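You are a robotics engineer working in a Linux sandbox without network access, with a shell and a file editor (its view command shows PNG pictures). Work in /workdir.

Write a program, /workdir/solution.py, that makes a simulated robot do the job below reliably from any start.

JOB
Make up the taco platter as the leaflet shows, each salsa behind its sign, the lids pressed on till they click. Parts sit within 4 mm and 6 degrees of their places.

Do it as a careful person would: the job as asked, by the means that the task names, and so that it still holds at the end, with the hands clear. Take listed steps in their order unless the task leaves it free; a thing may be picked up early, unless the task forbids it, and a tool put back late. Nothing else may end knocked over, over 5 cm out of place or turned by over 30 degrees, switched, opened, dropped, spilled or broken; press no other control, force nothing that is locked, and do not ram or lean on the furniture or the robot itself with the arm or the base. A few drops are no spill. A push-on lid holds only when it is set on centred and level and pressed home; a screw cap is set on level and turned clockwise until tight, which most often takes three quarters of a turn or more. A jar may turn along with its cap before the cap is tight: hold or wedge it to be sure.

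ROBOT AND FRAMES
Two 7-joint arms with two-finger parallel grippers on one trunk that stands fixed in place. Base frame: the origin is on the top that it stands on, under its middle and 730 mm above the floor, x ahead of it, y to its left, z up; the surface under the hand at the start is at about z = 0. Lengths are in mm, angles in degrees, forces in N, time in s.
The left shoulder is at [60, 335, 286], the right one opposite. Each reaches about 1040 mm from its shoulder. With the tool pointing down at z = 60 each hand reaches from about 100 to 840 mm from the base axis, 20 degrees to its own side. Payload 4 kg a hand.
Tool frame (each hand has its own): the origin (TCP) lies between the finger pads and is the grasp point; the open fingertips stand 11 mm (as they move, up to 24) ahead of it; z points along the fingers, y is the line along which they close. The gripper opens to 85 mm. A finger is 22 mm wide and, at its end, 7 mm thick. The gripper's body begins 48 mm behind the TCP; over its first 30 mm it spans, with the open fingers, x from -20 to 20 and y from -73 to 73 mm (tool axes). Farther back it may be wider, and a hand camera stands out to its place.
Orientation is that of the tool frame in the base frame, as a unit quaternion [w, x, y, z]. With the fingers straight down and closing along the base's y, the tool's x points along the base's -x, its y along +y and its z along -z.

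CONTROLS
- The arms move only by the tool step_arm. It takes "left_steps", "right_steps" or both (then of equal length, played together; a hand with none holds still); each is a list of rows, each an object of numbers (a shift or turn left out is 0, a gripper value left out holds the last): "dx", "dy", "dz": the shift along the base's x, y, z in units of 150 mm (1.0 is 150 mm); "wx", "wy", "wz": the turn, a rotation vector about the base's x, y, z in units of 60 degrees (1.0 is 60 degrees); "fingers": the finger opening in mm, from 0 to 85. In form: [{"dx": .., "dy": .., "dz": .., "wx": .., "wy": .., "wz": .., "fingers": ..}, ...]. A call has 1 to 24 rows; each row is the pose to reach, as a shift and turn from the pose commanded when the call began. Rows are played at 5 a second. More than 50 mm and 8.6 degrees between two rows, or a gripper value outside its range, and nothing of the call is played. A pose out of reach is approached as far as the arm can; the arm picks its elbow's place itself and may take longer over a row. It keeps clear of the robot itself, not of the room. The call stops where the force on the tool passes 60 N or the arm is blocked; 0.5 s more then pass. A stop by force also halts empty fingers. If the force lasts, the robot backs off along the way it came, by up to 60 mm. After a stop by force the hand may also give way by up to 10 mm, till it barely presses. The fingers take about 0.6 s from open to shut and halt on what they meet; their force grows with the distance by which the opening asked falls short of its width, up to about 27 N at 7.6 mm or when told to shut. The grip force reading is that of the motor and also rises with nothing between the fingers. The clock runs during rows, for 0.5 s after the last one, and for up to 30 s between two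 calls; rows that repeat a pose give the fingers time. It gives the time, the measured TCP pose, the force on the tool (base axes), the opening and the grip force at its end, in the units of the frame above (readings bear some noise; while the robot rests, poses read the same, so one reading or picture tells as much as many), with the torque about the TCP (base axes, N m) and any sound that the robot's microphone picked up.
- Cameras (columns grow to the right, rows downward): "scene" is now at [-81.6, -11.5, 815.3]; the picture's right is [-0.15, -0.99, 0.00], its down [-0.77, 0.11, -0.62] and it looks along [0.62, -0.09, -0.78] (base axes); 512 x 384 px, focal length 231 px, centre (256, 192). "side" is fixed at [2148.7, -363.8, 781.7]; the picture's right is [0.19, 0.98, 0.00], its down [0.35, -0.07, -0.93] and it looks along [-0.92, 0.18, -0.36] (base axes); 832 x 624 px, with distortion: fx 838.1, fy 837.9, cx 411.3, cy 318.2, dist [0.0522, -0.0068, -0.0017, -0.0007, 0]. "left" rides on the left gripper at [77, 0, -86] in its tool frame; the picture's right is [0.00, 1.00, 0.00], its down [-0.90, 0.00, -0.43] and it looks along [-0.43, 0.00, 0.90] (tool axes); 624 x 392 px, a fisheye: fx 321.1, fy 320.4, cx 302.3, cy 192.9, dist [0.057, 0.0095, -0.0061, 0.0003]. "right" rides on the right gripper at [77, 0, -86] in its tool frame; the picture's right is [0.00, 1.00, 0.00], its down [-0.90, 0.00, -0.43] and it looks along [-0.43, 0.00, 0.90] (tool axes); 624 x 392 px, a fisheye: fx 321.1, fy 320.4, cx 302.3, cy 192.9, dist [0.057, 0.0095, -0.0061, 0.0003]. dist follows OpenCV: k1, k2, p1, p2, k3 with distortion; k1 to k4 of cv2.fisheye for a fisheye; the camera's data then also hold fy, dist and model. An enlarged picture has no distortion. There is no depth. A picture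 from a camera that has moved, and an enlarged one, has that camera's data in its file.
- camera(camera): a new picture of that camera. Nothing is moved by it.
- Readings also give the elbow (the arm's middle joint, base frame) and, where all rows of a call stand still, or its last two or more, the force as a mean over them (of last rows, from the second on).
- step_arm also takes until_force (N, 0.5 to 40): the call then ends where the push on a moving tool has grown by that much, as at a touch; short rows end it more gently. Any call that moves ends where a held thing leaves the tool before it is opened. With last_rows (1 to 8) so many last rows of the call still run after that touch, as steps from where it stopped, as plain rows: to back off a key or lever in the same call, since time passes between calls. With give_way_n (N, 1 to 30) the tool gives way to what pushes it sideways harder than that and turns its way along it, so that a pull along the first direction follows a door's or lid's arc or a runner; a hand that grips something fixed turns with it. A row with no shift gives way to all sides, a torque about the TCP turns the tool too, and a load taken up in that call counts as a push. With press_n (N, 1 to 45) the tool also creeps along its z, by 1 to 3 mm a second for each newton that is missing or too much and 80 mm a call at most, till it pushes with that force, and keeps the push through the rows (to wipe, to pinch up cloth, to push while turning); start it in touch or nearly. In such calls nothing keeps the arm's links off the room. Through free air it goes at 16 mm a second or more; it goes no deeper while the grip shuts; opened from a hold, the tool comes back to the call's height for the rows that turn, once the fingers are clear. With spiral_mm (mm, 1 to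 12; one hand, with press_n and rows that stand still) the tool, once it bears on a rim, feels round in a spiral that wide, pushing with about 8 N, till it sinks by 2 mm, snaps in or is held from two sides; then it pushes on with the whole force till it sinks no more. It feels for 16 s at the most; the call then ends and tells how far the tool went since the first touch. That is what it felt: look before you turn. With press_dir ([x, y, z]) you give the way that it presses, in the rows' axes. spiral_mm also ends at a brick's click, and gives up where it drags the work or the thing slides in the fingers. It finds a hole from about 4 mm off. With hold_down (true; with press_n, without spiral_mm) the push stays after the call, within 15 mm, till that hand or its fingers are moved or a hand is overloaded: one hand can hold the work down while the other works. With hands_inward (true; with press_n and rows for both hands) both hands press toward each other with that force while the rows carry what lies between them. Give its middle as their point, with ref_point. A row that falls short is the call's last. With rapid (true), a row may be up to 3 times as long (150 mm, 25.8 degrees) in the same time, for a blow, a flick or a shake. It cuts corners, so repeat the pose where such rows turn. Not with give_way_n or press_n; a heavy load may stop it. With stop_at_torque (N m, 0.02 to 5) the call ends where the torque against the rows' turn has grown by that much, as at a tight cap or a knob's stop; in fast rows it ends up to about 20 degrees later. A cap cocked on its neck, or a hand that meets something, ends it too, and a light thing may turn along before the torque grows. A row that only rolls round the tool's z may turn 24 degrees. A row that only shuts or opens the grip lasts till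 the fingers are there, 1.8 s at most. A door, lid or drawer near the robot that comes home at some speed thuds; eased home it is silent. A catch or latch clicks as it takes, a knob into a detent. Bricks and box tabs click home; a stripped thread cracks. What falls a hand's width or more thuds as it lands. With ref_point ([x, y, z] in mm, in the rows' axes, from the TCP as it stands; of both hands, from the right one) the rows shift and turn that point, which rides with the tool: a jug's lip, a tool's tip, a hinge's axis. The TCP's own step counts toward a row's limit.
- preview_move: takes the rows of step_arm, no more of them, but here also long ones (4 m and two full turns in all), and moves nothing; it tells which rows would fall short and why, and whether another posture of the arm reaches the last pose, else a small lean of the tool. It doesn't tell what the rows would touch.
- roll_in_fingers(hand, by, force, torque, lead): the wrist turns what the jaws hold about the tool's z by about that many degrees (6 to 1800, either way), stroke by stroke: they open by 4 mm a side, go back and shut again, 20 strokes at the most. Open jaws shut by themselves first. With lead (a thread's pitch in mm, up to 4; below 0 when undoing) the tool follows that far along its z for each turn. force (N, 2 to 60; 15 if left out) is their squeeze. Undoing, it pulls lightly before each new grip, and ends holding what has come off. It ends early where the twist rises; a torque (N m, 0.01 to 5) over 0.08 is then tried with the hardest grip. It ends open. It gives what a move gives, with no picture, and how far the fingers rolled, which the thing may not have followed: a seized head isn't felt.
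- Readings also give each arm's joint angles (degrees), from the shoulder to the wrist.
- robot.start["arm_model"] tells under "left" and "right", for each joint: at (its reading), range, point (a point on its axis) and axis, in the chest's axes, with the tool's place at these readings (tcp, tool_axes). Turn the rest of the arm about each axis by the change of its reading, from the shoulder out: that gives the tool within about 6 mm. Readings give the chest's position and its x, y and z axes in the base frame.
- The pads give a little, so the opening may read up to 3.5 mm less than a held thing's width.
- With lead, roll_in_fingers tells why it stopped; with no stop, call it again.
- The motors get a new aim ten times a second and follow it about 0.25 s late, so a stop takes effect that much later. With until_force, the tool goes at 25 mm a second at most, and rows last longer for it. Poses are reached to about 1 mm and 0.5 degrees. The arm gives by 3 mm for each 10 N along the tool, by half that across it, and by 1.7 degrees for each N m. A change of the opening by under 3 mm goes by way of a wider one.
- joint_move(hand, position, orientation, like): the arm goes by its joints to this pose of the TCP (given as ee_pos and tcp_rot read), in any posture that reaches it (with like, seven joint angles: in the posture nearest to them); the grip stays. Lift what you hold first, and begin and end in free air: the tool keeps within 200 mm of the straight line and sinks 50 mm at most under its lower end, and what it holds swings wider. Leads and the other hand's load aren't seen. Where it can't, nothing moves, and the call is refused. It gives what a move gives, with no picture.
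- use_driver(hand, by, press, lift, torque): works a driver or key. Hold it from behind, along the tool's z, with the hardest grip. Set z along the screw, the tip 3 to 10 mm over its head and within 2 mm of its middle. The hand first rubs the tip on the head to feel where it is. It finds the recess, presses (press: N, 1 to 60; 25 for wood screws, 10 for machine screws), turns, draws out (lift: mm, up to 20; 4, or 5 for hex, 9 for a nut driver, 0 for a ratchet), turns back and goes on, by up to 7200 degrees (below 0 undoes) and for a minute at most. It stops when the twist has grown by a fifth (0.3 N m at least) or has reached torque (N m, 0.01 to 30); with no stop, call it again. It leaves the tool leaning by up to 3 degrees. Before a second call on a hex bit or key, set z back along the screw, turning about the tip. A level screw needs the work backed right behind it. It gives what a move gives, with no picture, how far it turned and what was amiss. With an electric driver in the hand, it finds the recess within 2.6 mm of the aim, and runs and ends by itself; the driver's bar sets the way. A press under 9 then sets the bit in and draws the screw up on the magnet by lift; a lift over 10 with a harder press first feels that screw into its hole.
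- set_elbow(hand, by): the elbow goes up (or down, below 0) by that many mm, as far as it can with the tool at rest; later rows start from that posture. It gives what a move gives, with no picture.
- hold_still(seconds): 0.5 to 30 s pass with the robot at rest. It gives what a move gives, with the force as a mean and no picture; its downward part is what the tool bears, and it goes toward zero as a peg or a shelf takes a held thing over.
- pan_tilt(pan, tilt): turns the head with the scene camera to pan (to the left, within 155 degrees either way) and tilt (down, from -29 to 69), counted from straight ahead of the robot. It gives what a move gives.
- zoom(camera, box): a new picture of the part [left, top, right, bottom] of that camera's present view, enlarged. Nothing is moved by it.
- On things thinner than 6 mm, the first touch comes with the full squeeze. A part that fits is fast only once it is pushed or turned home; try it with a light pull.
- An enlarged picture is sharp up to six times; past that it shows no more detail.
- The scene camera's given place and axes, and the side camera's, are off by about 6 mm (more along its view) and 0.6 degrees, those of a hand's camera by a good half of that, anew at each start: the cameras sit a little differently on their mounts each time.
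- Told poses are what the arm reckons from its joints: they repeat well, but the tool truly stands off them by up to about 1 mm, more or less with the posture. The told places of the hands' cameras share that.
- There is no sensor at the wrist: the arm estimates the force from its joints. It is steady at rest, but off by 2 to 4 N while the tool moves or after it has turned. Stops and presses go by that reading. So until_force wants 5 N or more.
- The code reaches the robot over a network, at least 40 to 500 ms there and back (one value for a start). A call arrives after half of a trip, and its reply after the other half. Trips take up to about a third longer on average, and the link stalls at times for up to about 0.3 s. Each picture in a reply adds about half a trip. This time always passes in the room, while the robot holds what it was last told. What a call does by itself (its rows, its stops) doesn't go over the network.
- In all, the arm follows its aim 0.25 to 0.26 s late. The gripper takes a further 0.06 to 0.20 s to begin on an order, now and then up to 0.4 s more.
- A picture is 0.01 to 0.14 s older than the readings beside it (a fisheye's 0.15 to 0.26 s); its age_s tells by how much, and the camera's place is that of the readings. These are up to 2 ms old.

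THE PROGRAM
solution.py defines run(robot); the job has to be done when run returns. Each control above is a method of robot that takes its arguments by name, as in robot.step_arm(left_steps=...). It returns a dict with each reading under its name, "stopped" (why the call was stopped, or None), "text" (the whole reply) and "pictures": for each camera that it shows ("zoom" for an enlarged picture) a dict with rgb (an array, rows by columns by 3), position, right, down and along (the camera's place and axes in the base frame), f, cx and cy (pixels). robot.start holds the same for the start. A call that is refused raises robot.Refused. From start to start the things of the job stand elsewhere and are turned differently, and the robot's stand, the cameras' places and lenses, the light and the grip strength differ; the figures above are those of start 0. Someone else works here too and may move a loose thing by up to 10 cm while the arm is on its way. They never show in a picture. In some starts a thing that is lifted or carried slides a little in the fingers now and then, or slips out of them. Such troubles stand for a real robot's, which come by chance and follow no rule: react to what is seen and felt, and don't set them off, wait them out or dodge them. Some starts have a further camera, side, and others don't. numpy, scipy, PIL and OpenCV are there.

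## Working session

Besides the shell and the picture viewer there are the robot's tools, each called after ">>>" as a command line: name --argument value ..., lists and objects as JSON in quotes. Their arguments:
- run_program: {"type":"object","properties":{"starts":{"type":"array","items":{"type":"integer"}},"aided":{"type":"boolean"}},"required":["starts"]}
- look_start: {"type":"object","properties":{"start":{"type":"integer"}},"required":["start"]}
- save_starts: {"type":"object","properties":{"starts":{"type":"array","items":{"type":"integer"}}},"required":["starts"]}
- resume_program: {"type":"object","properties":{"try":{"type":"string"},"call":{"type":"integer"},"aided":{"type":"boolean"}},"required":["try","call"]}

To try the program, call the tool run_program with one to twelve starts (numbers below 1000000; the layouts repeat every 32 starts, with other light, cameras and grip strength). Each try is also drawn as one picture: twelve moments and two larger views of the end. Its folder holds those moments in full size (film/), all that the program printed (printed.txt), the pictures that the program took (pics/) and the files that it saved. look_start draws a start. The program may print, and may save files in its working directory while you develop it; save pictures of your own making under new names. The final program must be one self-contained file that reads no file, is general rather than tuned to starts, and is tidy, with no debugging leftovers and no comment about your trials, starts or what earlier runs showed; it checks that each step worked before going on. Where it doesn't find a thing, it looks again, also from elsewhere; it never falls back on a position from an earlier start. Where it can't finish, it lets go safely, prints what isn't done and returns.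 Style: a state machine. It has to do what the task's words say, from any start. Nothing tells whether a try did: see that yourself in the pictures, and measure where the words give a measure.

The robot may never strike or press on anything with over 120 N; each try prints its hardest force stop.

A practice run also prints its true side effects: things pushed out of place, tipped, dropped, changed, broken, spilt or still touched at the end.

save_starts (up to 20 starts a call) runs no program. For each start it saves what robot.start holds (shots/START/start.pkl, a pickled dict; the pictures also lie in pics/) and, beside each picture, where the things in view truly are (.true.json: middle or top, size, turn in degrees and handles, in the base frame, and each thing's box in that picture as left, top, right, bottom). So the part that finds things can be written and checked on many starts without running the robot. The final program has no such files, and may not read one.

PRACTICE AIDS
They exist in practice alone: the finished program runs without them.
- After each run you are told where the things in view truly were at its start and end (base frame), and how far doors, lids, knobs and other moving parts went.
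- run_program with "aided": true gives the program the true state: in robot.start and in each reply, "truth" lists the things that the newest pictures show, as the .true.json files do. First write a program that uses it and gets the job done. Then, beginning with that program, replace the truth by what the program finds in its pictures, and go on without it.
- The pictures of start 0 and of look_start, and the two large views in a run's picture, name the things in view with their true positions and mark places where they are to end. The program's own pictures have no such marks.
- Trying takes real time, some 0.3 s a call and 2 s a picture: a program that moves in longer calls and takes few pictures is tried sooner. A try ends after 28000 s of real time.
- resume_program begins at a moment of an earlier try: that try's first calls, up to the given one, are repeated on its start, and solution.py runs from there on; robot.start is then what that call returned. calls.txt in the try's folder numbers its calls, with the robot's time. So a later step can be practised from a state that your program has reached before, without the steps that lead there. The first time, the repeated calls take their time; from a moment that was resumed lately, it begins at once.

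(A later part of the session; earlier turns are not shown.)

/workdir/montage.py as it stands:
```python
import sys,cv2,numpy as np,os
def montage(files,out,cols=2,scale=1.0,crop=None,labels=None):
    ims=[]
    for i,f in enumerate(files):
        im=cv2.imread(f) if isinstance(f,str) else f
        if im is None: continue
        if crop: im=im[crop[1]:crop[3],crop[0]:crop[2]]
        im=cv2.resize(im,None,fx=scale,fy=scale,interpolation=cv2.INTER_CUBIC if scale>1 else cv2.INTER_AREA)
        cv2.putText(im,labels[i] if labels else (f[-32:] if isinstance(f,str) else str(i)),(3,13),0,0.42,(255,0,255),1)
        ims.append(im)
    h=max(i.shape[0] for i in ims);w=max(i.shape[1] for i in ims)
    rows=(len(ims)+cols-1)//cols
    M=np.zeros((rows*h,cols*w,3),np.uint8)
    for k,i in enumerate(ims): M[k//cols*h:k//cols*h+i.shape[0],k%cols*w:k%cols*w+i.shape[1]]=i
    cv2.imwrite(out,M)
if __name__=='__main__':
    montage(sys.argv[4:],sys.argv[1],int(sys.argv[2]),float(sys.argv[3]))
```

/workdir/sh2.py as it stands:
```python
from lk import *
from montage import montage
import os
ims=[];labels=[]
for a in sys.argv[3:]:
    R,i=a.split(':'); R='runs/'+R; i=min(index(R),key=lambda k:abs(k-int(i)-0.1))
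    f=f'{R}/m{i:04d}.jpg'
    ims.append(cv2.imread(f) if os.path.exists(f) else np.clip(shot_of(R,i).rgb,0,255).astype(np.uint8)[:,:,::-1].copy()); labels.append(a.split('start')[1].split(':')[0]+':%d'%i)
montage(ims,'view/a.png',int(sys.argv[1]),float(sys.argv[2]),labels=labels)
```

>>> run_program --starts '[5,6,9,10,11,16]' --aided true

```text
start 5: the program ran to its end; ended at 1052 s after 547 calls; force stops 0; side effects: none; picture: runs/040_start5/film.png
truly, at the start (base frame, mm): serving board middle [573.0, -16.0, 28.0], turned 90.0 degrees; steel taco rack middle [295.0, -305.0, 25.0], turned -170.0 degrees; black salsa rail middle [388.0, -17.0, 19.0], turned 90.0 degrees; beef taco middle [615.0, -416.0, 38.0], turned 90.0 degrees; beef taco middle [614.0, -336.0, 38.0], turned 90.0 degrees; beef taco middle [614.0, -256.0, 38.0], turned 90.0 degrees; lime half middle [505.0, -506.0, 12.0], turned -63.0 degrees; lime half middle [589.0, -496.0, 12.0], turned -56.0 degrees; red salsa cup middle [562.0, 219.0, 33.0], turned 90.0 degrees; red salsa sign middle [556.0, 399.0, 34.0], turned 90.0 degrees; green salsa cup middle [647.0, 219.0, 33.0], turned 90.0 degrees; green salsa sign middle [406.0, 398.0, 34.0], turned 90.0 degrees; orange salsa cup middle [567.0, 327.0, 33.0], turned 170.0 degrees; orange salsa sign middle [631.0, 399.0, 34.0], turned 90.0 degrees; white salsa cup middle [454.0, 476.0, 21.0], turned -113.0 degrees; white salsa sign middle [481.0, 398.0, 34.0], turned 90.0 degrees
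truly, at the end (base frame, mm): serving board middle [573.0, -16.0, 28.0], turned 90.0 degrees; steel taco rack middle [295.0, -305.0, 25.0], turned -170.0 degrees; black salsa rail middle [388.0, -17.0, 19.0], turned 90.0 degrees; beef taco middle [615.0, -416.0, 38.0], turned 90.0 degrees; beef taco middle [614.0, -336.0, 38.0], turned 90.0 degrees; beef taco middle [614.0, -256.0, 38.0], turned 90.0 degrees; lime half middle [505.0, -506.0, 12.0], turned -63.0 degrees; lime half middle [589.0, -496.0, 12.0], turned -56.0 degrees; red salsa cup middle [562.0, 219.0, 33.0], turned 90.0 degrees; red salsa sign middle [635.0, 43.0, 30.0], turned 94.0 degrees; green salsa cup middle [647.0, 219.0, 33.0], turned 90.0 degrees; green salsa sign middle [672.0, -52.0, 50.0], turned 91.0 degrees; orange salsa cup middle [567.0, 326.0, 33.0], turned 171.0 degrees; orange salsa sign middle [668.0, 280.0, 14.0], turned 90.0 degrees; white salsa cup middle [454.0, 476.0, 21.0], turned -113.0 degrees; white salsa sign middle [672.0, 95.0, 50.0], turned 91.0 degrees
scenario 2 ('sign',)
red sign @ 55: Setback in PUT: TEST DROP.
red sign @ 77: Setback in TAKE: the red sign is not in the grip.
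red sign @ 96: Setback in TAKE: the red sign is not in the grip.
red sign @ 117: Setback in TAKE: the red sign is not in the grip.
red sign @ 139: Setback in TAKE: the red sign is not in the grip.
red sign @ 161: Setback in TAKE: the red sign is not in the grip.
red sign @ 184: Setback in TAKE: the red sign is not in the grip.
GIVE UP red sign
green sign @ 202: Setback in TAKE: TEST DROP.
green sign @ 219: Setback in TAKE: TEST DROP.
The green sign is off its place and is set anew.
The green sign is off its place and is set anew.
orange sign @ 331: Setback in PUT: TEST DROP.
orange sign @ 339: Setback in CHOOSE: no hand can bring the orange sign to its place.
orange sign @ 347: Setback in CHOOSE: no hand can bring the orange sign to its place.
orange sign @ 355: Setback in CHOOSE: no hand can bring the orange sign to its place.
orange sign @ 363: Setback in CHOOSE: no hand can bring the orange sign to its place.
orange sign @ 371: Setback in CHOOSE: no hand can bring the orange sign to its place.
orange sign @ 379: Setback in CHOOSE: no hand can bring the orange sign to its place.
GIVE UP orange sign
white sign @ 392: Setback in TAKE: TEST DROP.
white sign @ 411: Setback in TAKE: TEST DROP.
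white sign @ 422: Setback in APPROACH: the white sign cannot be gripped as planned.
The white sign is off its place and is set anew.
The white sign is off its place and is set anew.
The platter is made up.
t 1052 calls 547 cpu 189 real 1646 MB 349

start 6: the program ran to its end; ended at 1444 s after 657 calls; force stops 0; side effects: none; picture: runs/040_start6/film.png
truly, at the start (base frame, mm): serving board middle [615.0, -75.0, 28.0], turned 90.0 degrees; steel taco rack middle [386.0, -447.0, 28.0], turned -115.0 degrees; black salsa rail middle [428.0, -101.0, 19.0], turned -89.0 degrees; beef taco middle [670.0, -530.0, 38.0], turned -92.0 degrees; beef taco middle [655.0, -395.0, 38.0], turned 90.0 degrees; beef taco middle [655.0, -315.0, 38.0], turned 90.0 degrees; lime half middle [563.0, -507.0, 24.0], turned 121.0 degrees; lime half middle [530.0, -380.0, 24.0], turned 90.0 degrees; red salsa cup middle [603.0, 237.0, 33.0], turned 128.0 degrees; red salsa sign middle [600.0, 340.0, 34.0], turned 90.0 degrees; green salsa cup middle [731.0, 343.0, 33.0], turned 51.0 degrees; green salsa sign middle [450.0, 340.0, 34.0], turned 90.0 degrees; orange salsa cup middle [529.0, 429.0, 21.0], turned -105.0 degrees; orange salsa sign middle [675.0, 340.0, 34.0], turned 90.0 degrees; white salsa cup middle [625.0, 421.0, 21.0], turned -7.0 degrees; white salsa sign middle [525.0, 340.0, 34.0], turned 90.0 degrees
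truly, at the end (base frame, mm): serving board middle [615.0, -75.0, 28.0], turned 90.0 degrees; steel taco rack middle [386.0, -447.0, 28.0], turned -115.0 degrees; black salsa rail middle [667.0, -75.0, 35.0], turned -90.0 degrees; beef taco middle [670.0, -530.0, 38.0], turned -92.0 degrees; beef taco middle [655.0, -395.0, 38.0], turned 90.0 degrees; beef taco middle [655.0, -315.0, 38.0], turned 90.0 degrees; lime half middle [563.0, -507.0, 24.0], turned 121.0 degrees; lime half middle [530.0, -380.0, 24.0], turned 90.0 degrees; red salsa cup middle [663.0, -190.0, 58.0], turned -36.0 degrees; red salsa sign middle [600.0, 340.0, 34.0], turned 90.0 degrees; green salsa cup middle [667.0, -113.0, 49.0], turned 21.0 degrees; green salsa sign middle [450.0, 340.0, 34.0], turned 90.0 degrees; orange salsa cup middle [666.0, -38.0, 49.0], turned -87.0 degrees; orange salsa sign middle [675.0, 340.0, 34.0], turned 90.0 degrees; white salsa cup middle [667.0, 36.0, 49.0], turned 23.0 degrees; white salsa sign middle [525.0, 340.0, 34.0], turned 90.0 degrees
scenario 1 ('rail', 'cup', 'lid')
rail @ 52: Setback in PUT: TEST DROP.
red cup @ 129: Setback in PUT: the red cup does not go into its place.
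Setback while setting the red cup down: it came from the other hand.
Setback in CHOOSE: list.remove(x): x not in list.
red cup @ 157: Setback in APPROACH: the red cup is not seen where it was.
red cup @ 173: Setback in APPROACH: the red cup cannot be gripped as planned.
red cup @ 196: Setback in PUT: TEST DROP.
red cup @ 224: Setback in RELEASE: the red cup is not seen where it was.
red cup @ 254: Setback in CHOOSE: no hand can bring the red cup to its place.
GIVE UP red cup
orange cup @ 276: Setback in APPROACH: the orange cup is not seen where it was.
orange cup @ 295: Setback in PUT: TEST DROP.
lid of the green cup @ 422: Setback in PUT: TEST DROP.
Second look: the lid is not seen where it was.
lid of the orange cup @ 478: Setback in PUT: TEST DROP.
lid of the white cup @ 532: Setback in SEARCH: the lid is not in sight.
lid of the white cup @ 550: Setback in SEARCH: the lid is not in sight.
Second look: the lid is not seen where it was.
Second look: the lid is not seen where it was.
lid of the white cup @ 575: Setback in SEARCH: the lid is not in sight.
lid of the white cup @ 592: Setback in SEARCH: the lid is not in sight.
lid of the white cup @ 610: Setback in SEARCH: the lid is not in sight.
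lid of the white cup @ 629: Setback in SEARCH: the lid is not in sight.
Second look: the lid is not seen where it was.
lid of the white cup @ 649: Setback in SEARCH: the lid is not in sight.
GIVE UP lid of the white cup
The platter is made up.
t 1444 calls 657 cpu 203 real 2106 MB 347

start 9: the program ran to its end; ended at 771 s after 397 calls; force stops 0; side effects: tp sign3 on the floor; picture: runs/040_start9/film.png
truly, at the start (base frame, mm): serving board middle [615.0, -25.0, 28.0], turned 90.0 degrees; steel taco rack middle [344.0, -376.0, 25.0], turned 125.0 degrees; black salsa rail middle [430.0, -25.0, 19.0], turned 90.0 degrees; beef taco middle [655.0, -425.0, 38.0], turned 90.0 degrees; beef taco middle [655.0, -345.0, 38.0], turned 90.0 degrees; beef taco middle [655.0, -265.0, 38.0], turned 90.0 degrees; lime half middle [528.0, -444.0, 24.0], turned 3.0 degrees; lime half middle [544.0, -254.0, 24.0], turned -156.0 degrees; red salsa cup middle [605.0, 210.0, 33.0], turned 90.0 degrees; red salsa sign middle [600.0, 390.0, 34.0], turned 90.0 degrees; green salsa cup middle [690.0, 210.0, 33.0], turned 90.0 degrees; green salsa sign middle [450.0, 390.0, 34.0], turned 90.0 degrees; orange salsa cup middle [528.0, 464.0, 21.0], turned 159.0 degrees; orange salsa sign middle [675.0, 390.0, 34.0], turned 90.0 degrees; white salsa cup middle [678.0, 487.0, 21.0], turned 67.0 degrees; white salsa sign middle [525.0, 390.0, 34.0], turned 90.0 degrees
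truly, at the end (base frame, mm): serving board middle [615.0, -25.0, 28.0], turned 90.0 degrees; steel taco rack middle [344.0, -376.0, 25.0], turned 125.0 degrees; black salsa rail middle [430.0, -25.0, 19.0], turned 90.0 degrees; beef taco middle [655.0, -425.0, 38.0], turned 90.0 degrees; beef taco middle [655.0, -345.0, 38.0], turned 90.0 degrees; beef taco middle [655.0, -265.0, 38.0], turned 90.0 degrees; lime half middle [528.0, -444.0, 24.0], turned 3.0 degrees; lime half middle [544.0, -254.0, 24.0], turned -156.0 degrees; red salsa cup middle [605.0, 210.0, 33.0], turned 90.0 degrees; red salsa sign middle [714.0, -136.0, 50.0], turned 90.0 degrees; green salsa cup middle [690.0, 210.0, 33.0], turned 90.0 degrees; green salsa sign middle [714.0, -62.0, 50.0], turned -90.0 degrees; orange salsa cup middle [528.0, 464.0, 21.0], turned 159.0 degrees; orange salsa sign middle [742.0, 189.0, 11.0], turned 9.0 degrees; white salsa cup middle [678.0, 487.0, 21.0], turned 67.0 degrees; white salsa sign middle [773.0, -38.0, -728.0], turned 91.0 degrees
scenario 5 ('sign',)
The green sign is off its place and is set anew.
green sign @ 113: Setback in TAKE: TEST DROP.
green sign @ 134: Setback in TAKE: TEST DROP.
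orange sign @ 177: Setback in PUT: TEST DROP.
orange sign @ 183: Setback in CHOOSE: no hand can bring the orange sign to its place.
orange sign @ 189: Setback in CHOOSE: no hand can bring the orange sign to its place.
orange sign @ 198: Setback in CHOOSE: no hand can bring the orange sign to its place.
orange sign @ 206: Setback in CHOOSE: no hand can bring the orange sign to its place.
orange sign @ 214: Setback in CHOOSE: no hand can bring the orange sign to its place.
orange sign @ 222: Setback in CHOOSE: no hand can bring the orange sign to its place.
GIVE UP orange sign
white sign @ 236: Setback in TAKE: TEST DROP.
white sign @ 254: Setback in PUT: TEST DROP.
Second look: the white sign is not seen where it was.
Second look: the white sign is not seen where it was.
Second look: the white sign is not seen where it was.
white sign @ 287: Setback in SEARCH: the white sign is not in sight.
white sign @ 309: Setback in CHOOSE: no hand can bring the white sign to its place.
white sign @ 323: Setback in APPROACH: the white sign is not seen where it was.
white sign @ 352: Setback in CHOOSE: no hand can bring the white sign to its place.
white sign @ 388: Setback in APPROACH: the white sign is not seen where it was.
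GIVE UP white sign
The platter is made up.
t 771 calls 397 cpu 182 real 1242 MB 346

start 10: the program ran to its end; ended at 818 s after 438 calls; force stops 0; side effects: none; picture: runs/040_start10/film.png
truly, at the start (base frame, mm): serving board middle [565.0, -75.0, 28.0], turned 90.0 degrees; steel taco rack middle [333.0, -430.0, 28.0], turned -122.0 degrees; black salsa rail middle [380.0, -75.0, 19.0], turned 90.0 degrees; beef taco middle [605.0, -475.0, 38.0], turned 90.0 degrees; beef taco middle [605.0, -395.0, 38.0], turned 90.0 degrees; beef taco middle [605.0, -315.0, 38.0], turned 90.0 degrees; lime half middle [487.0, -553.0, 14.0], turned -15.0 degrees; lime half middle [484.0, -297.0, 24.0], turned -24.0 degrees; red salsa cup middle [293.0, 182.0, 21.0], turned -110.0 degrees; red salsa sign middle [550.0, 340.0, 34.0], turned 90.0 degrees; green salsa cup middle [678.0, 199.0, 33.0], turned 129.0 degrees; green salsa sign middle [400.0, 340.0, 34.0], turned 90.0 degrees; orange salsa cup middle [451.0, 438.0, 21.0], turned -179.0 degrees; orange salsa sign middle [625.0, 340.0, 34.0], turned 90.0 degrees; white salsa cup middle [681.0, 421.0, 21.0], turned -105.0 degrees; white salsa sign middle [475.0, 340.0, 34.0], turned 90.0 degrees
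truly, at the end (base frame, mm): serving board middle [565.0, -75.0, 28.0], turned 90.0 degrees; steel taco rack middle [517.0, -117.0, 44.0], turned -90.0 degrees; black salsa rail middle [380.0, -75.0, 19.0], turned 90.0 degrees; beef taco middle [517.0, -184.0, 57.0], turned 90.0 degrees; beef taco middle [518.0, -51.0, 57.0], turned 90.0 degrees; beef taco middle [517.0, -117.0, 57.0], turned 90.0 degrees; lime half middle [547.0, 53.0, 40.0], turned -119.0 degrees; lime half middle [443.0, -187.0, 32.0], turned -35.0 degrees; red salsa cup middle [293.0, 182.0, 21.0], turned -110.0 degrees; red salsa sign middle [550.0, 340.0, 34.0], turned 90.0 degrees; green salsa cup middle [678.0, 199.0, 33.0], turned 129.0 degrees; green salsa sign middle [400.0, 340.0, 34.0], turned 90.0 degrees; orange salsa cup middle [451.0, 438.0, 21.0], turned -179.0 degrees; orange salsa sign middle [625.0, 340.0, 34.0], turned 90.0 degrees; white salsa cup middle [681.0, 421.0, 21.0], turned -105.0 degrees; white salsa sign middle [475.0, 340.0, 34.0], turned 90.0 degrees
scenario 3 ('rack', 'taco', 'lime')
taco 1 @ 73: Setback in PUT: TEST LEAN.
taco 2 @ 114: Setback in TAKE: TEST DROP.
taco 3 @ 153: Setback in PUT: the right arm was stopped (stopped in row 4 (right hand): the arm was blocked (forearm on something outside); the commanded pose is now the measured one).
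Setback while setting the taco down: the right arm was stopped (stopped in row 3 (right hand): the arm was blocked (forearm on something outside); the commanded pose is now the measured one).
taco 3 @ 175: Setback in TAKE: the taco is not in the grip.
taco 3 @ 195: Setback in PUT: TEST DROP.
no flip
lime 1 @ 236: Setback in TAKE: TEST DROP.
lime 1 @ 254: Setback in PUT: TEST DROP.
Second look: the lime is not seen where it was.
Second look: the lime is not seen where it was.
Second look: the lime is not seen where it was.
lime 2 @ 319: Setback in SEARCH: the lime is not in sight.
Second look: the lime is not seen where it was.
Second look: the lime is not seen where it was.
lime 2 @ 339: Setback in SEARCH: the lime is not in sight.
Second look: the lime is not seen where it was.
lime 2 @ 357: Setback in SEARCH: the lime is not in sight.
Second look: the lime is not seen where it was.
lime 2 @ 375: Setback in SEARCH: the lime is not in sight.
Second look: the lime is not seen where it was.
Second look: the lime is not seen where it was.
lime 2 @ 395: Setback in SEARCH: the lime is not in sight.
Second look: the lime is not seen where it was.
lime 2 @ 413: Setback in SEARCH: the lime is not in sight.
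Second look: the lime is not seen where it was.
lime 2 @ 431: Setback in SEARCH: the lime is not in sight.
GIVE UP lime 2
The platter is made up.
t 818 calls 438 cpu 145 real 1368 MB 346

start 11: the program ran to its end; ended at 1139 s after 588 calls; force stops 0; side effects: none; picture: runs/040_start11/film.png
truly, at the start (base frame, mm): serving board middle [565.0, -25.0, 28.0], turned 90.0 degrees; steel taco rack middle [287.0, -375.0, 25.0], turned 142.0 degrees; black salsa rail middle [380.0, -25.0, 19.0], turned 90.0 degrees; beef taco middle [605.0, -425.0, 38.0], turned 90.0 degrees; beef taco middle [605.0, -345.0, 38.0], turned 90.0 degrees; beef taco middle [605.0, -265.0, 38.0], turned 90.0 degrees; lime half middle [526.0, -501.0, 15.0], turned 170.0 degrees; lime half middle [488.0, -298.0, 24.0], turned -78.0 degrees; red salsa cup middle [555.0, 210.0, 33.0], turned 90.0 degrees; red salsa sign middle [550.0, 390.0, 34.0], turned 90.0 degrees; green salsa cup middle [640.0, 210.0, 33.0], turned 90.0 degrees; green salsa sign middle [400.0, 390.0, 34.0], turned 90.0 degrees; orange salsa cup middle [635.0, 298.0, 33.0], turned 92.0 degrees; orange salsa sign middle [625.0, 390.0, 34.0], turned 90.0 degrees; white salsa cup middle [681.0, 459.0, 21.0], turned 163.0 degrees; white salsa sign middle [475.0, 390.0, 34.0], turned 90.0 degrees
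truly, at the end (base frame, mm): serving board middle [565.0, -25.0, 28.0], turned 90.0 degrees; steel taco rack middle [287.0, -375.0, 25.0], turned 142.0 degrees; black salsa rail middle [617.0, -24.0, 35.0], turned 90.0 degrees; beef taco middle [605.0, -425.0, 38.0], turned 90.0 degrees; beef taco middle [605.0, -345.0, 38.0], turned 90.0 degrees; beef taco middle [605.0, -265.0, 38.0], turned 90.0 degrees; lime half middle [526.0, -501.0, 15.0], turned 170.0 degrees; lime half middle [488.0, -298.0, 24.0], turned -78.0 degrees; red salsa cup middle [554.0, 210.0, 33.0], turned 60.0 degrees; red salsa sign middle [550.0, 390.0, 34.0], turned 90.0 degrees; green salsa cup middle [618.0, -60.0, 49.0], turned 54.0 degrees; green salsa sign middle [400.0, 390.0, 34.0], turned 90.0 degrees; orange salsa cup middle [617.0, 13.0, 49.0], turned -72.0 degrees; orange salsa sign middle [625.0, 390.0, 34.0], turned 90.0 degrees; white salsa cup middle [617.0, 88.0, 49.0], turned 106.0 degrees; white salsa sign middle [475.0, 390.0, 34.0], turned 90.0 degrees
scenario 4 ('rail', 'cup', 'lid')
rail @ 53: Setback in PUT: TEST DROP.
rail @ 76: Setback in PUT: TEST DROP.
red cup @ 156: Setback in APPROACH: the red cup cannot be gripped as planned.
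red cup @ 168: Setback in APPROACH: the red cup is not seen where it was.
red cup @ 181: Setback in APPROACH: the red cup is not seen where it was.
red cup @ 193: Setback in APPROACH: the red cup cannot be gripped as planned.
red cup @ 205: Setback in APPROACH: the red cup is not seen where it was.
red cup @ 218: Setback in APPROACH: the red cup is not seen where it was.
red cup @ 228: Setback in APPROACH: the red cup cannot be gripped as planned.
GIVE UP red cup
green cup @ 240: Setback in TAKE: the green cup is not between the fingers.
green cup @ 257: Setback in PUT: TEST DROP.
orange cup @ 300: Setback in TAKE: TEST DROP.
orange cup @ 319: Setback in PUT: TEST DROP.
white cup @ 379: Setback in PUT: TEST DROP.
lid of the green cup @ 475: Setback in PUT: TEST DROP.
lid of the green cup @ 511: Setback in PUT: TEST DROP.
The platter is made up.
t 1139 calls 588 cpu 196 real 1760 MB 346

start 16: the program ran to its end; ended at 838 s after 455 calls; force stops 0; side effects: none; picture: runs/040_start16/film.png
truly, at the start (base frame, mm): serving board middle [565.0, -25.0, 28.0], turned 90.0 degrees; steel taco rack middle [304.0, -365.0, 26.0], turned 175.0 degrees; black salsa rail middle [380.0, -25.0, 19.0], turned 90.0 degrees; beef taco middle [619.0, -521.0, 16.0], turned -87.0 degrees; beef taco middle [605.0, -345.0, 38.0], turned 90.0 degrees; beef taco middle [605.0, -265.0, 38.0], turned 90.0 degrees; lime half middle [471.0, -246.0, 24.0], turned -101.0 degrees; lime half middle [308.0, -276.0, 15.0], turned -6.0 degrees; red salsa cup middle [555.0, 210.0, 33.0], turned 90.0 degrees; red salsa sign middle [550.0, 390.0, 34.0], turned 90.0 degrees; green salsa cup middle [654.0, 201.0, 33.0], turned -178.0 degrees; green salsa sign middle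 [400.0, 390.0, 34.0], turned 90.0 degrees; orange salsa cup middle [555.0, 298.0, 33.0], turned 90.0 degrees; orange salsa sign middle [625.0, 390.0, 34.0], turned 90.0 degrees; white salsa cup middle [672.0, 403.0, 33.0], turned 107.0 degrees; white salsa sign middle [475.0, 390.0, 34.0], turned 90.0 degrees
truly, at the end (base frame, mm): serving board middle [565.0, -25.0, 28.0], turned 90.0 degrees; steel taco rack middle [517.0, -68.0, 44.0], turned 90.0 degrees; black salsa rail middle [380.0, -25.0, 19.0], turned 90.0 degrees; beef taco middle [518.0, -135.0, 57.0], turned -90.0 degrees; beef taco middle [518.0, -1.0, 57.0], turned 90.0 degrees; beef taco middle [517.0, -68.0, 57.0], turned 90.0 degrees; lime half middle [423.0, -118.0, 33.0], turned -97.0 degrees; lime half middle [547.0, 103.0, 40.0], turned 7.0 degrees; red salsa cup middle [555.0, 210.0, 33.0], turned 90.0 degrees; red salsa sign middle [550.0, 390.0, 34.0], turned 90.0 degrees; green salsa cup middle [654.0, 201.0, 33.0], turned -178.0 degrees; green salsa sign middle [400.0, 390.0, 34.0], turned 90.0 degrees; orange salsa cup middle [555.0, 298.0, 33.0], turned 90.0 degrees; orange salsa sign middle [625.0, 390.0, 34.0], turned 90.0 degrees; white salsa cup middle [672.0, 403.0, 33.0], turned 107.0 degrees; white salsa sign middle [475.0, 390.0, 34.0], turned 90.0 degrees
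scenario 0 ('rack', 'taco', 'lime')
taco 1 @ 76: Setback in TAKE: TEST DROP.
taco 1 @ 95: Setback in PUT: TEST LEAN.
taco 2 @ 128: Setback in TAKE: the right arm was stopped (stopped in row 9 (right hand): the held thing left the tool; the commanded pose is now the measured one).
The taco is off its place and is set anew.
lime 1 @ 281: Setback in PUT: TEST DROP.
lime 2 @ 327: Setback in HAND_OVER: the lime is not between the fingers.
lime 2 @ 361: Setback in HAND_OVER: the lime is not between the fingers.
lime 2 @ 387: Setback in HAND_OVER: the right arm was stopped (stopped in row 18 (right hand): the arm was blocked (upper arm on something outside); the commanded pose is now the measured one).
lime 2 @ 421: Setback in HAND_OVER: the right arm fell short.
Setback while setting the lime down: the right arm fell short.
lime 2 @ 434: Setback in SEARCH: the right arm fell short.
lime 2 @ 437: Setback in RECOVER: the right arm fell short.
lime 2 @ 440: Setback in RECOVER: the right arm fell short.
GIVE UP lime 2
The platter is made up.
t 838 calls 451 cpu 111 real 1411 MB 346
```

```bash
cd /workdir; L(){ awk -v a=$2 -v b=$3 '$1>=a && $1<=b' runs/$1/log.txt | sed 's/the commanded pose.*//' | cut -c1-250; }; echo S10; L 040_start10 146 160; grep -n -B3 -A3 "forearm" runs/040_start10/dbg.txt | cut -c1-140 | head -30; echo S16; L 040_start16 380 392; L 040_start16 412 440
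```

```text
S10
146 261.4 step_arm r 3 {} [605.3, -474.2, 119.3] F [-0.2, 0.1, -3.3] w 62.4 0.0 elb [ 356. -364.  583.] j [ -5.  45.  18.  76. -14.  61.  26.] None []
148 262.8 step_arm r 2 {} [605.3, -474.1, 119.6] F [1.2, 0.7, -0.1] w 62.4 0.1 elb [ 356. -364.  584.] j [ -5.  45.  18.  77. -14.  61.  26.] None []
149 265.9 step_arm r 12 {'until_force': 7.0} [605.6, -474.2, 66.1] F [-0.6, 0.7, -0.8] w 62.4 0.0 elb [ 376. -366.  561.] j [ -6.  49.  17.  79. -15.  54.  26.] None []
151 267.3 step_arm r 1 {} [605.7, -474.2, 66.6] F [-1.2, 0.3, -1.0] w 41.6 12.0 elb [ 376. -367.  562.] j [ -6.  49.  17.  79. -15.  54.  26.] None []
152 269.8 step_arm r 9 {} [605.6, -473.9, 152.0] F [-3.2, -1.5, -0.8] w 41.6 11.7 elb [ 344. -362.  595.] j [ -5.  42.  18.  74. -13.  65.  24.] None []
153 271.2 step_arm r 10 {} [606.4, -499.8, 153.6] F [2.2, 0.6, -2.0] w 41.6 11.6 elb [ 356. -450.  560.] j [-21.  49.  11.  63. -25.  80.  37.] stopped in row 4 (right hand): the arm was blocked (forearm on something outside); 
154 272.4 step_arm r 5 {} [605.6, -500.4, 159.5] F [-1.5, 0.5, -2.8] w 41.6 11.7 elb [ 354. -449.  563.] j [-21.  49.  11.  62. -24.  80.  37.] stopped in row 3 (right hand): the arm was blocked (forearm on something outside); 
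155 277.5 step_arm r 22 {'until_force': 5.5} [605.8, -501.1, 80.0] F [0.9, -1.7, 2.3] w 41.2 11.4 elb [ 375. -460.  532.] j [-21.  54.  10.  67. -25.  71.  40.] stopped in row 22 (right hand): the force on the tool changed by as much as was asked; 
156 278.8 step_arm r 1 {} [605.9, -501.0, 80.0] F [0.6, -2.3, 0.9] w 62.4 0.1 elb [ 375. -460.  532.] j [-21.  54.  10.  67. -25.  71.  40.] None []
157 280.8 step_arm r 7 {} [605.4, -501.2, 132.7] F [-1.3, -1.4, 1.8] w 62.4 0.2 elb [ 360. -454.  554.] j [-21.  50.  10.  64. -24.  77.  37.] None []
158 282.5 step_arm r 5 {} [605.4, -500.9, 151.3] F [1.2, -1.6, 0.3] w 62.4 0.0 elb [ 355. -452.  560.] j [-21.  49.  10.  63. -24.  79.  36.] None []
159 284.6 step_arm r 7 {} [621.6, -486.6, 243.5] F [-1.6, -3.1, 0.0] w 85.2 0.1 elb [ 330. -382.  604.] j [-10.  41.  13.  60.  -8.  81.  42.] None []
103-  grip right lean -0.0 cost 0.2 0.0 0.0 9.0 9.0 taco 3
104-  width 41.6 11.7
105-PUT @ 152 t 270
106:  call 153 stopped in row 4 (right hand): the arm was blocked (forearm on something outside); the commanded pose is now the measured one
107:  SETBACK the right arm was stopped (stopped in row 4 (right hand): the arm was blocked (forearm on something outside); the commanded po
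108-RECOVER @ 153 t 271
109:  call 154 stopped in row 3 (right hand): the arm was blocked (forearm on something outside); the commanded pose is now the measured one
110-SEARCH @ 158 t 282
111-  measure 164 taco [ 0.2 -0.9 -0.7 -0.3  1.1 -0. ] merit 0.20 | beef taco d=[-0.6 -0.7 -0.9] tilt 28.3/28
112-  board [565. -75.  28.] ['red', 'green', 'orange', 'white'] [array([ 4.3, -0.4,  1.1]), array([ 2.8, -0. , -9.1])] [-0.15 -0.71  0.  ]
S16
380 696.6 step_arm r 2 {} [472.4, -240.2, 123.9] F [0.3, -2.1, 1.1] w 64.1 0.1 elb [ 326. -213.  590.] j [25. 43. 17. 84. -5. 77. 14.] None []
381 700.8 step_arm r 18 {'until_force': 7.0} [472.7, -242.7, 40.8] F [0.0, -0.5, -0.9] w 64.1 0.0 elb [ 362. -203.  550.] j [24. 51. 15. 86. -6. 66. 14.] None []
382 701.8 step_arm r 2 {} [473.0, -242.7, 42.1] F [-0.4, -0.4, -0.7] w 64.1 0.1 elb [ 362. -203.  551.] j [24. 51. 15. 86. -6. 67. 14.] None []
384 703.3 step_arm r 1 {} [473.1, -242.8, 42.2] F [0.7, 0.2, -0.8] w 40.8 19.9 elb [ 362. -204.  551.] j [24. 51. 15. 86. -7. 67. 13.] None []
385 705.8 step_arm r 9 {} [473.5, -243.1, 124.3] F [-2.2, 0.9, -0.6] w 40.8 20.0 elb [ 328. -218.  591.] j [24. 43. 16. 84. -5. 77. 13.] None []
387 711.3 step_arm r 22 {} [423.6, -66.5, 165.2] F [-2.1, 0.9, -1.9] w 40.8 19.9 elb [ 307. -526.  565.] j [-37.  49. -70. 135. -32. -12.  92.] stopped in row 18 (right hand): the arm was blocked (upper arm on something outside); 
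388 712.9 step_arm r 5 {} [423.7, -66.3, 184.1] F [-2.4, 1.7, -2.6] w 40.8 20.3 elb [ 285. -519.  587.] j [-38.  45. -72. 134. -33.  -8.  90.] None []
389 718.0 set_elbow r 0 {'by': 150} [423.6, -66.5, 184.6] F [-2.0, 1.0, -2.1] w 40.3 19.2 elb [ 233. -392.  665.] j [-18.  26. -36. 134.  75. -25. -22.] None []
390 722.8 step_arm r 17 {} [471.3, -240.2, 123.0] F [-2.8, 0.4, -1.7] w 40.3 19.5 elb [ 308. -113.  548.] j [  43.   51.   51.   85.  154.  -82. -147.] None []
391 724.5 set_elbow r 0 {'by': 150} [471.4, -240.4, 123.7] F [-0.4, -1.8, -0.5] w 40.3 19.9 elb [ 319. -185.  585.] j [  30.   44.   26.   84.  169.  -77. -162.] None []
392 729.5 step_arm r 22 {'until_force': 5.5} [472.9, -242.9, 42.0] F [0.5, 2.0, -0.7] w 40.3 20.1 elb [ 338. -103.  505.] j [  40.   58.   46.   87.  150.  -73. -146.] None []
413 761.4 step_arm r 2 {} [463.6, -246.7, 121.8] F [-0.9, 0.8, -0.3] w 64.3 0.1 elb [ 226. -320.  672.] j [  5.  23.   6. 121. 145. -30. -95.] None []
414 765.5 step_arm r 17 {'until_force': 7.0} [463.8, -247.2, 44.8] F [-0.7, -0.6, 0.3] w 64.3 0.1 elb [ 298. -349.  633.] j [ -3.  35.  -6. 124. 133. -15. -81.] None []
415 766.5 step_arm r 2 {} [463.9, -247.1, 44.8] F [-1.5, 0.6, 1.9] w 64.3 0.1 elb [ 297. -344.  633.] j [ -2.  34.  -5. 124. 134. -15. -81.] None []
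417 768.6 step_arm r 1 {} [463.9, -247.1, 44.7] F [-1.8, 1.1, 2.0] w 40.8 18.6 elb [ 297. -344.  633.] j [ -2.  34.  -5. 124. 134. -15. -81.] None []
418 770.8 step_arm r 8 {} [464.0, -247.1, 125.5] F [-1.9, -0.6, 1.0] w 40.8 18.7 elb [ 222. -314.  674.] j [  8.  23.   8. 121. 146. -31. -96.] None []
420 773.5 step_arm r 8 {} [444.0, -196.3, 370.4] F [-2.1, 0.0, 1.3] w 40.8 18.7 elb [  92. -324.  705.] j [  21.    4.   13.   93.  165.  -73. -122.] None []
421 777.9 step_arm r 22 {} [423.9, -108.7, 284.4] F [1.1, -0.6, 1.5] w 40.8 18.4 elb [249. -70. 558.] j [  56.   49.   75.   71.  135. -118. -175.] None []
422 778.9 step_arm r 5 {} [423.7, -110.3, 289.0] F [-0.3, -1.5, 1.7] w 40.8 18.4 elb [248. -72. 561.] j [  56.   48.   75.   71.  136. -118. -175.] None []
423 783.9 step_arm r 22 {'until_force': 5.5} [423.5, -110.5, 201.6] F [-1.5, 1.7, 0.3] w 40.8 18.3 elb [257. -48. 528.] j [  57.   54.   73.   80.  133. -108. -170.] None []
424 788.9 step_arm r 22 {'until_force': 5.5} [423.4, -110.7, 113.1] F [2.2, -3.2, -0.2] w 40.8 18.2 elb [274. -28. 485.] j [  56.   61.   69.   86.  128.  -99. -167.] None []
425 791.1 step_arm r 21 {'until_force': 5.5} [423.4, -109.9, 87.7] F [-2.1, 1.7, 2.0] w 36.0 0.0 elb [280. -23. 472.] j [  56.   63.   67.   87.  126.  -96. -166.] stopped in row 8 (right hand): the held thing left the tool; 
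426 792.4 step_arm r 1 {} [423.3, -109.8, 87.5] F [-2.3, 2.4, 1.8] w 60.0 0.2 elb [280. -23. 472.] j [  56.   63.   67.   87.  126.  -96. -166.] None []
427 794.3 step_arm r 6 {} [423.3, -110.0, 122.0] F [-0.5, 1.7, 1.2] w 60.0 0.0 elb [272. -31. 492.] j [  56.   60.   69.   86.  128.  -99. -167.] None []
428 795.9 step_arm r 5 {} [423.8, -110.1, 140.8] F [-0.5, 1.7, -0.5] w 60.0 0.0 elb [269. -35. 502.] j [  56.   58.   70.   85.  130. -101. -168.] None []
429 797.4 set_elbow r 0 {'by': 150} [423.5, -110.2, 140.8] F [-1.6, 1.7, -1.0] w 60.0 0.1 elb [273. -72. 542.] j [  52.   52.   56.   84.  137.  -94. -175.] None []
430 799.0 step_arm r 5 {} [432.6, -110.7, 242.2] F [-2.0, 3.0, 0.1] w 84.7 0.1 elb [127. -56. 599.] j [  79.   41.   84.   96.  139.  -82. -175.] None []
431 799.9 set_elbow r 0 {'by': 150} [432.6, -110.6, 242.1] F [-1.7, 3.4, -0.8] w 84.7 0.0 elb [127. -56. 598.] j [  78.   41.   84.   95.  139.  -82. -175.] None []
433 801.0 set_elbow r 0 {'by': 150} [432.6, -110.6, 242.2] F [-1.6, 2.9, -1.2] w 84.7 0.1 elb [127. -56. 598.] j [  78.   41.   84.   95.  139.  -82. -175.] None []
434 802.9 step_arm r 11 {} [436.2, -140.5, 237.2] F [-3.0, 2.2, 0.0] w 84.7 0.0 elb [231.  25. 433.] j [  66.   69.  116.   96.  116. -118. -175.] None []
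435 803.9 step_arm r 3 {} [435.0, -141.4, 247.9] F [-2.6, 2.1, -1.0] w 84.7 0.1 elb [230.  22. 442.] j [  66.   68.  116.   95.  117. -118. -175.] None []
436 804.8 set_elbow r 0 {'by': 150} [435.0, -141.5, 247.8] F [-2.5, 2.1, -0.5] w 84.7 0.1 elb [230.  22. 442.] j [  66.   68.  116.   95.  117. -118. -175.] None []
437 806.3 step_arm r 5 {} [361.8, -175.2, 353.8] F [-1.7, 1.3, -0.6] w 84.7 0.1 elb [154. -14. 548.] j [  76.   51.  123.   94.  135. -118. -175.] None []
438 807.3 step_arm r 2 {} [361.7, -175.0, 353.6] F [-1.7, 1.5, 0.3] w 84.7 0.0 elb [153. -14. 548.] j [  76.   51.  123.   94.  135. -118. -175.] None []
439 808.2 set_elbow r 0 {'by': 150} [361.7, -175.0, 353.6] F [-1.4, 1.1, 0.5] w 84.7 0.0 elb [153. -14. 548.] j [  76.   51.  123.   94.  135. -118. -175.] None []
440 809.1 step_arm r 2 {} [357.5, -178.0, 361.4] F [-1.5, 1.4, -0.2] w 84.7 0.1 elb [149. -17. 553.] j [  77.   50.  124.   93.  136. -118. -175.] None []
```

```bash
cd /workdir && D(){ awk -v a=$2 -v b=$3 '/^[A-Z_]+ @/{n=$3} n>=a && n<=b' runs/$1/dbg.txt | grep -v "board \[" | cut -c1-140; }; D 040_start16 240 365; echo ======; D 040_start10 290 340; python sh2.py 4 0.5 040_start16:312 040_start16:320 040_start16:323 040_start16:327 040_start10:296 040_start10:299 040_start11:150 040_start11:153
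```

```text
PUT @ 248 t 449
  load 251 [ 1.9  0.   4.4 -0.  -2.9 -0. ] sup 0.60 | lime half d=[ 0.4 -0.4  5.3] tilt 3.3/179
  place [0. 0. 0. 0. 0. 0.] [0.88 5.  ]
  load 253 [ 0.1  0.   0.  -0.  -0.  -0. ] sup 0.60 | lime half d=[ 0.2 -0.8  5.4] tilt 0.1/177
  place [0. 0. 0. 0. 0. 0.] [0.01 1.  ]
  seated [ 0.3 -0.6  5.6] [1.  0.8 0.2] [ 0.3 -0.6  5.6]  True
RELEASE @ 255 t 462
  measure 258 lime [ 0.2 -0.7  6.3  0.2  1.1 -0. ] merit 0.46 | lime half d=[ 0.5 -0.6  6.3] tilt 1.1/180
  DROP flipped lime [ 470. -247.   30.]
SEARCH @ 263 t 475
    lime [ 309. -275.   19.] 17 | lime half d=[0.7 1.1 3.8] tilt 16.7/17
    lime [ 468. -244.   27.] 176 | lime half d=[-1.9  2.   2.6] tilt 175.7/180
CHOOSE @ 267 t 480 lime 1 cpu 0.7
APPROACH @ 267 t 480
  measure 269 lime [-2.5 -0.3 -3.5 -0.7 -0.9 -0. ] merit 0.44 | lime half d=[-0.9  1.  -0.3] tilt 17.5/17
  measure 272 lime [-0.3 -0.  -0.2 -0.   0.1 -0. ] merit 0.43 | lime half d=[-1.2  1.  -0.6] tilt 17.4/17
TAKE @ 272 t 490
  grip right lean -30.0 cost 5.2 15 300 9.0 9.0 lime 1
  width 43.7 29.7
PUT @ 279 t 502
  DROP lime [456. -46. 132.]
  SETBACK TEST DROP
RECOVER @ 281 t 506
SEARCH @ 283 t 509
    lime [ 468. -244.   27.] 176 | lime half d=[-1.9  2.   2.6] tilt 175.7/180
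    lime [ 424. -102.   31.] 46 | lime half d=[-1.3  1.1  2.6] tilt 46.0/45
CHOOSE @ 287 t 514 lime 1 cpu 0.7
APPROACH @ 287 t 514
  measure 289 lime [ 1.7 -1.  -1.4 -0.4 -0.9 -0. ] merit 0.42 | lime half d=[-1.3  0.3  0.6] tilt 45.1/45
  measure 292 lime [-0.   0.  -0.2 -0.  -0.1 -0. ] merit 0.53 | lime half d=[-1.4  0.3  0.5] tilt 45.0/45
TAKE @ 292 t 524
  grip right lean 15.0 cost 1.5 0 45 9.0 9.0 lime 1
  width 43.2 28.6
PUT @ 297 t 534
  load 299 [ 0.4  0.1  0.3 -0.   0.1  0. ] sup 0.90 | lime half d=[-0.7  1.2  0.8] tilt 0.3/0
  place [-0.5  0.7  0.3  0.   0.  -0.1] [  0.6 176. ]
  load 301 [ 0.1 -0.   0.2 -0.  -0.1  0. ] sup 0.91 | lime half d=[-0.6  1.7  1.1] tilt 0.1/0
  place [-0.2  0.9  0.3  0.   0.  -0.1] [  0.7 149. ]
  seated [0.2 0.3 0.7] [ 0.9  0.1 -0.1] [0.2 0.3 0.7]  True
RELEASE @ 302 t 542
  measure 305 lime [ 0.2 -0.  -0.   0.  -0.1  0. ] merit 0.47 | lime half d=[-0.4  0.9  0.3] tilt 0.1/0
CHOOSE @ 305 t 546 lime 2 cpu 3.9
APPROACH @ 305 t 546
  measure 307 lime [-1.6  0.7  3.4 -1.3 -0.   0. ] merit 0.48 | lime half d=[-0.2  1.9  6. ] tilt 3.0/180
  measure 310 lime [-0.9 -0.3 -0.  -0.1 -3.2  0. ] merit 0.46 | lime half d=[1.1 2.7 6. ] tilt 4.0/180
TAKE @ 310 t 556
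  grip right lean -0.0 cost 4.5 180 0.0 9.0 7.0 lime 2
  width 41.5 18.7
HAND_OVER @ 315 t 567
  load 316 [ 4.2  0.   2.6 -0.  -7.8  0. ] sup 0.76 | lime half d=[3.4 3.5 8.5] tilt 5.8/180
  load 319 [ 0.5  0.1 -0.6 -0.  -1.   0. ] sup 0.62 | lime half d=[ 3.2 -7.2  4.7] tilt 85.7/97
  catch left lean 15.0 cost 1.6 90 330 lime 2
  width 60.5 [1.3 0.  1.1]
  SETBACK the lime is not between the fingers
RECOVER @ 327 t 591
SEARCH @ 335 t 609
    lime [547. 103.  40.] 0 | lime half d=[-0.2  0.1 -0. ] tilt 0.1/0
    lime [ 465. -247.   27.] 175 | lime half d=[0.9 0.2 3. ] tilt 175.0/180
CHOOSE @ 339 t 613 lime 2 cpu 3.2
APPROACH @ 339 t 613
  measure 341 lime [ 0.4  1.2  3.6  0.4 -0.2 -0. ] merit 0.48 | lime half d=[2.1 0.8 6.6] tilt 4.6/180
  measure 344 lime [ 0.   0.4  0.4 -0.6  0.3  0. ] merit 0.46 | lime half d=[2.6 1.2 6.9] tilt 5.2/180
TAKE @ 344 t 626
  grip right lean 15.0 cost 4.4 45 0.0 9.0 7.0 lime 2
  width 40.1 17.8
HAND_OVER @ 349 t 635
  load 350 [ 0.5  0.1 -0.1 -0.   0.  -0. ] sup 0.45 | lime half d=[2.  1.3 7. ] tilt 5.2/180
  load 353 [ 0.2  0.1 -0.  -0.  -0.   0. ] sup 0.48 | lime half d=[ 0.6 -5.6 -3. ] tilt 96.3/89
  catch left lean -5.0 cost 0.9 270 330 lime 2
  width 60.5 [ 0.7  0.1 -0.3]
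  SETBACK the lime is not between the fingers
RECOVER @ 361 t 658
======
PUT @ 292 t 538
  load 294 [0.1 0.3 0.1 0.1 0.1 0. ] sup 0.76 | lime half d=[ 0.1 -1.4 -0.1] tilt 0.5/1
  place [ 0.4 -0.   0.2 -0.   0.   0. ] [  0.83 202.  ]
  load 297 [0.1 0.1 0.1 0.1 0.  0. ] sup 0.77 | lime half d=[ 0.3 -0.4  0. ] tilt 0.2/1
  place [ 0.3 -0.5  0.  -0.   0.   0.1] [  0.61 157.  ]
  seated [0.1 0.  0.4] [1.7 0.  1.7] [0.1 0.  0.4]  True
RELEASE @ 298 t 549
  measure 301 lime [ 0.2  0.3 -0.   0.1 -0.1 -0. ] merit 0.44 | lime half d=[ 0.4 -0.2 -0. ] tilt 0.0/0
CHOOSE @ 301 t 552 lime 2 cpu 0.0
SEARCH @ 301 t 552
  measure 316 lime [ 24.9  13.5  26.9  16.4 -66.4   0. ] merit 0.13 | lime half d=[  8.4  -4.3 -19.6] tilt 41.0/0
  measure 319 lime [0. 0. 0. 0. 0. 0.] merit -1.00 | lime half d=[  0.3  -3.4 -10.2] tilt 73.2/73
  SETBACK the lime is not in sight
    lime [547.  53.  40.] 0 | lime half d=[ 0.   0.3 -0. ] tilt 0.1/0
RECOVER @ 319 t 588
CHOOSE @ 321 t 592 lime 2 cpu 0.0
SEARCH @ 321 t 592
  measure 337 lime [0. 0. 0. 0. 0. 0.] merit -1.00 | lime half d=[  1.4  -5.  -10. ] tilt 73.4/73
  measure 339 lime [0. 0. 0. 0. 0. 0.] merit -1.44 | lime half d=[-20.9  -9.  -10.6] tilt 70.8/73
  SETBACK the lime is not in sight
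    lime [547.  53.  40.] 0 | lime half d=[ 0.   0.3 -0. ] tilt 0.1/0
RECOVER @ 339 t 624
```

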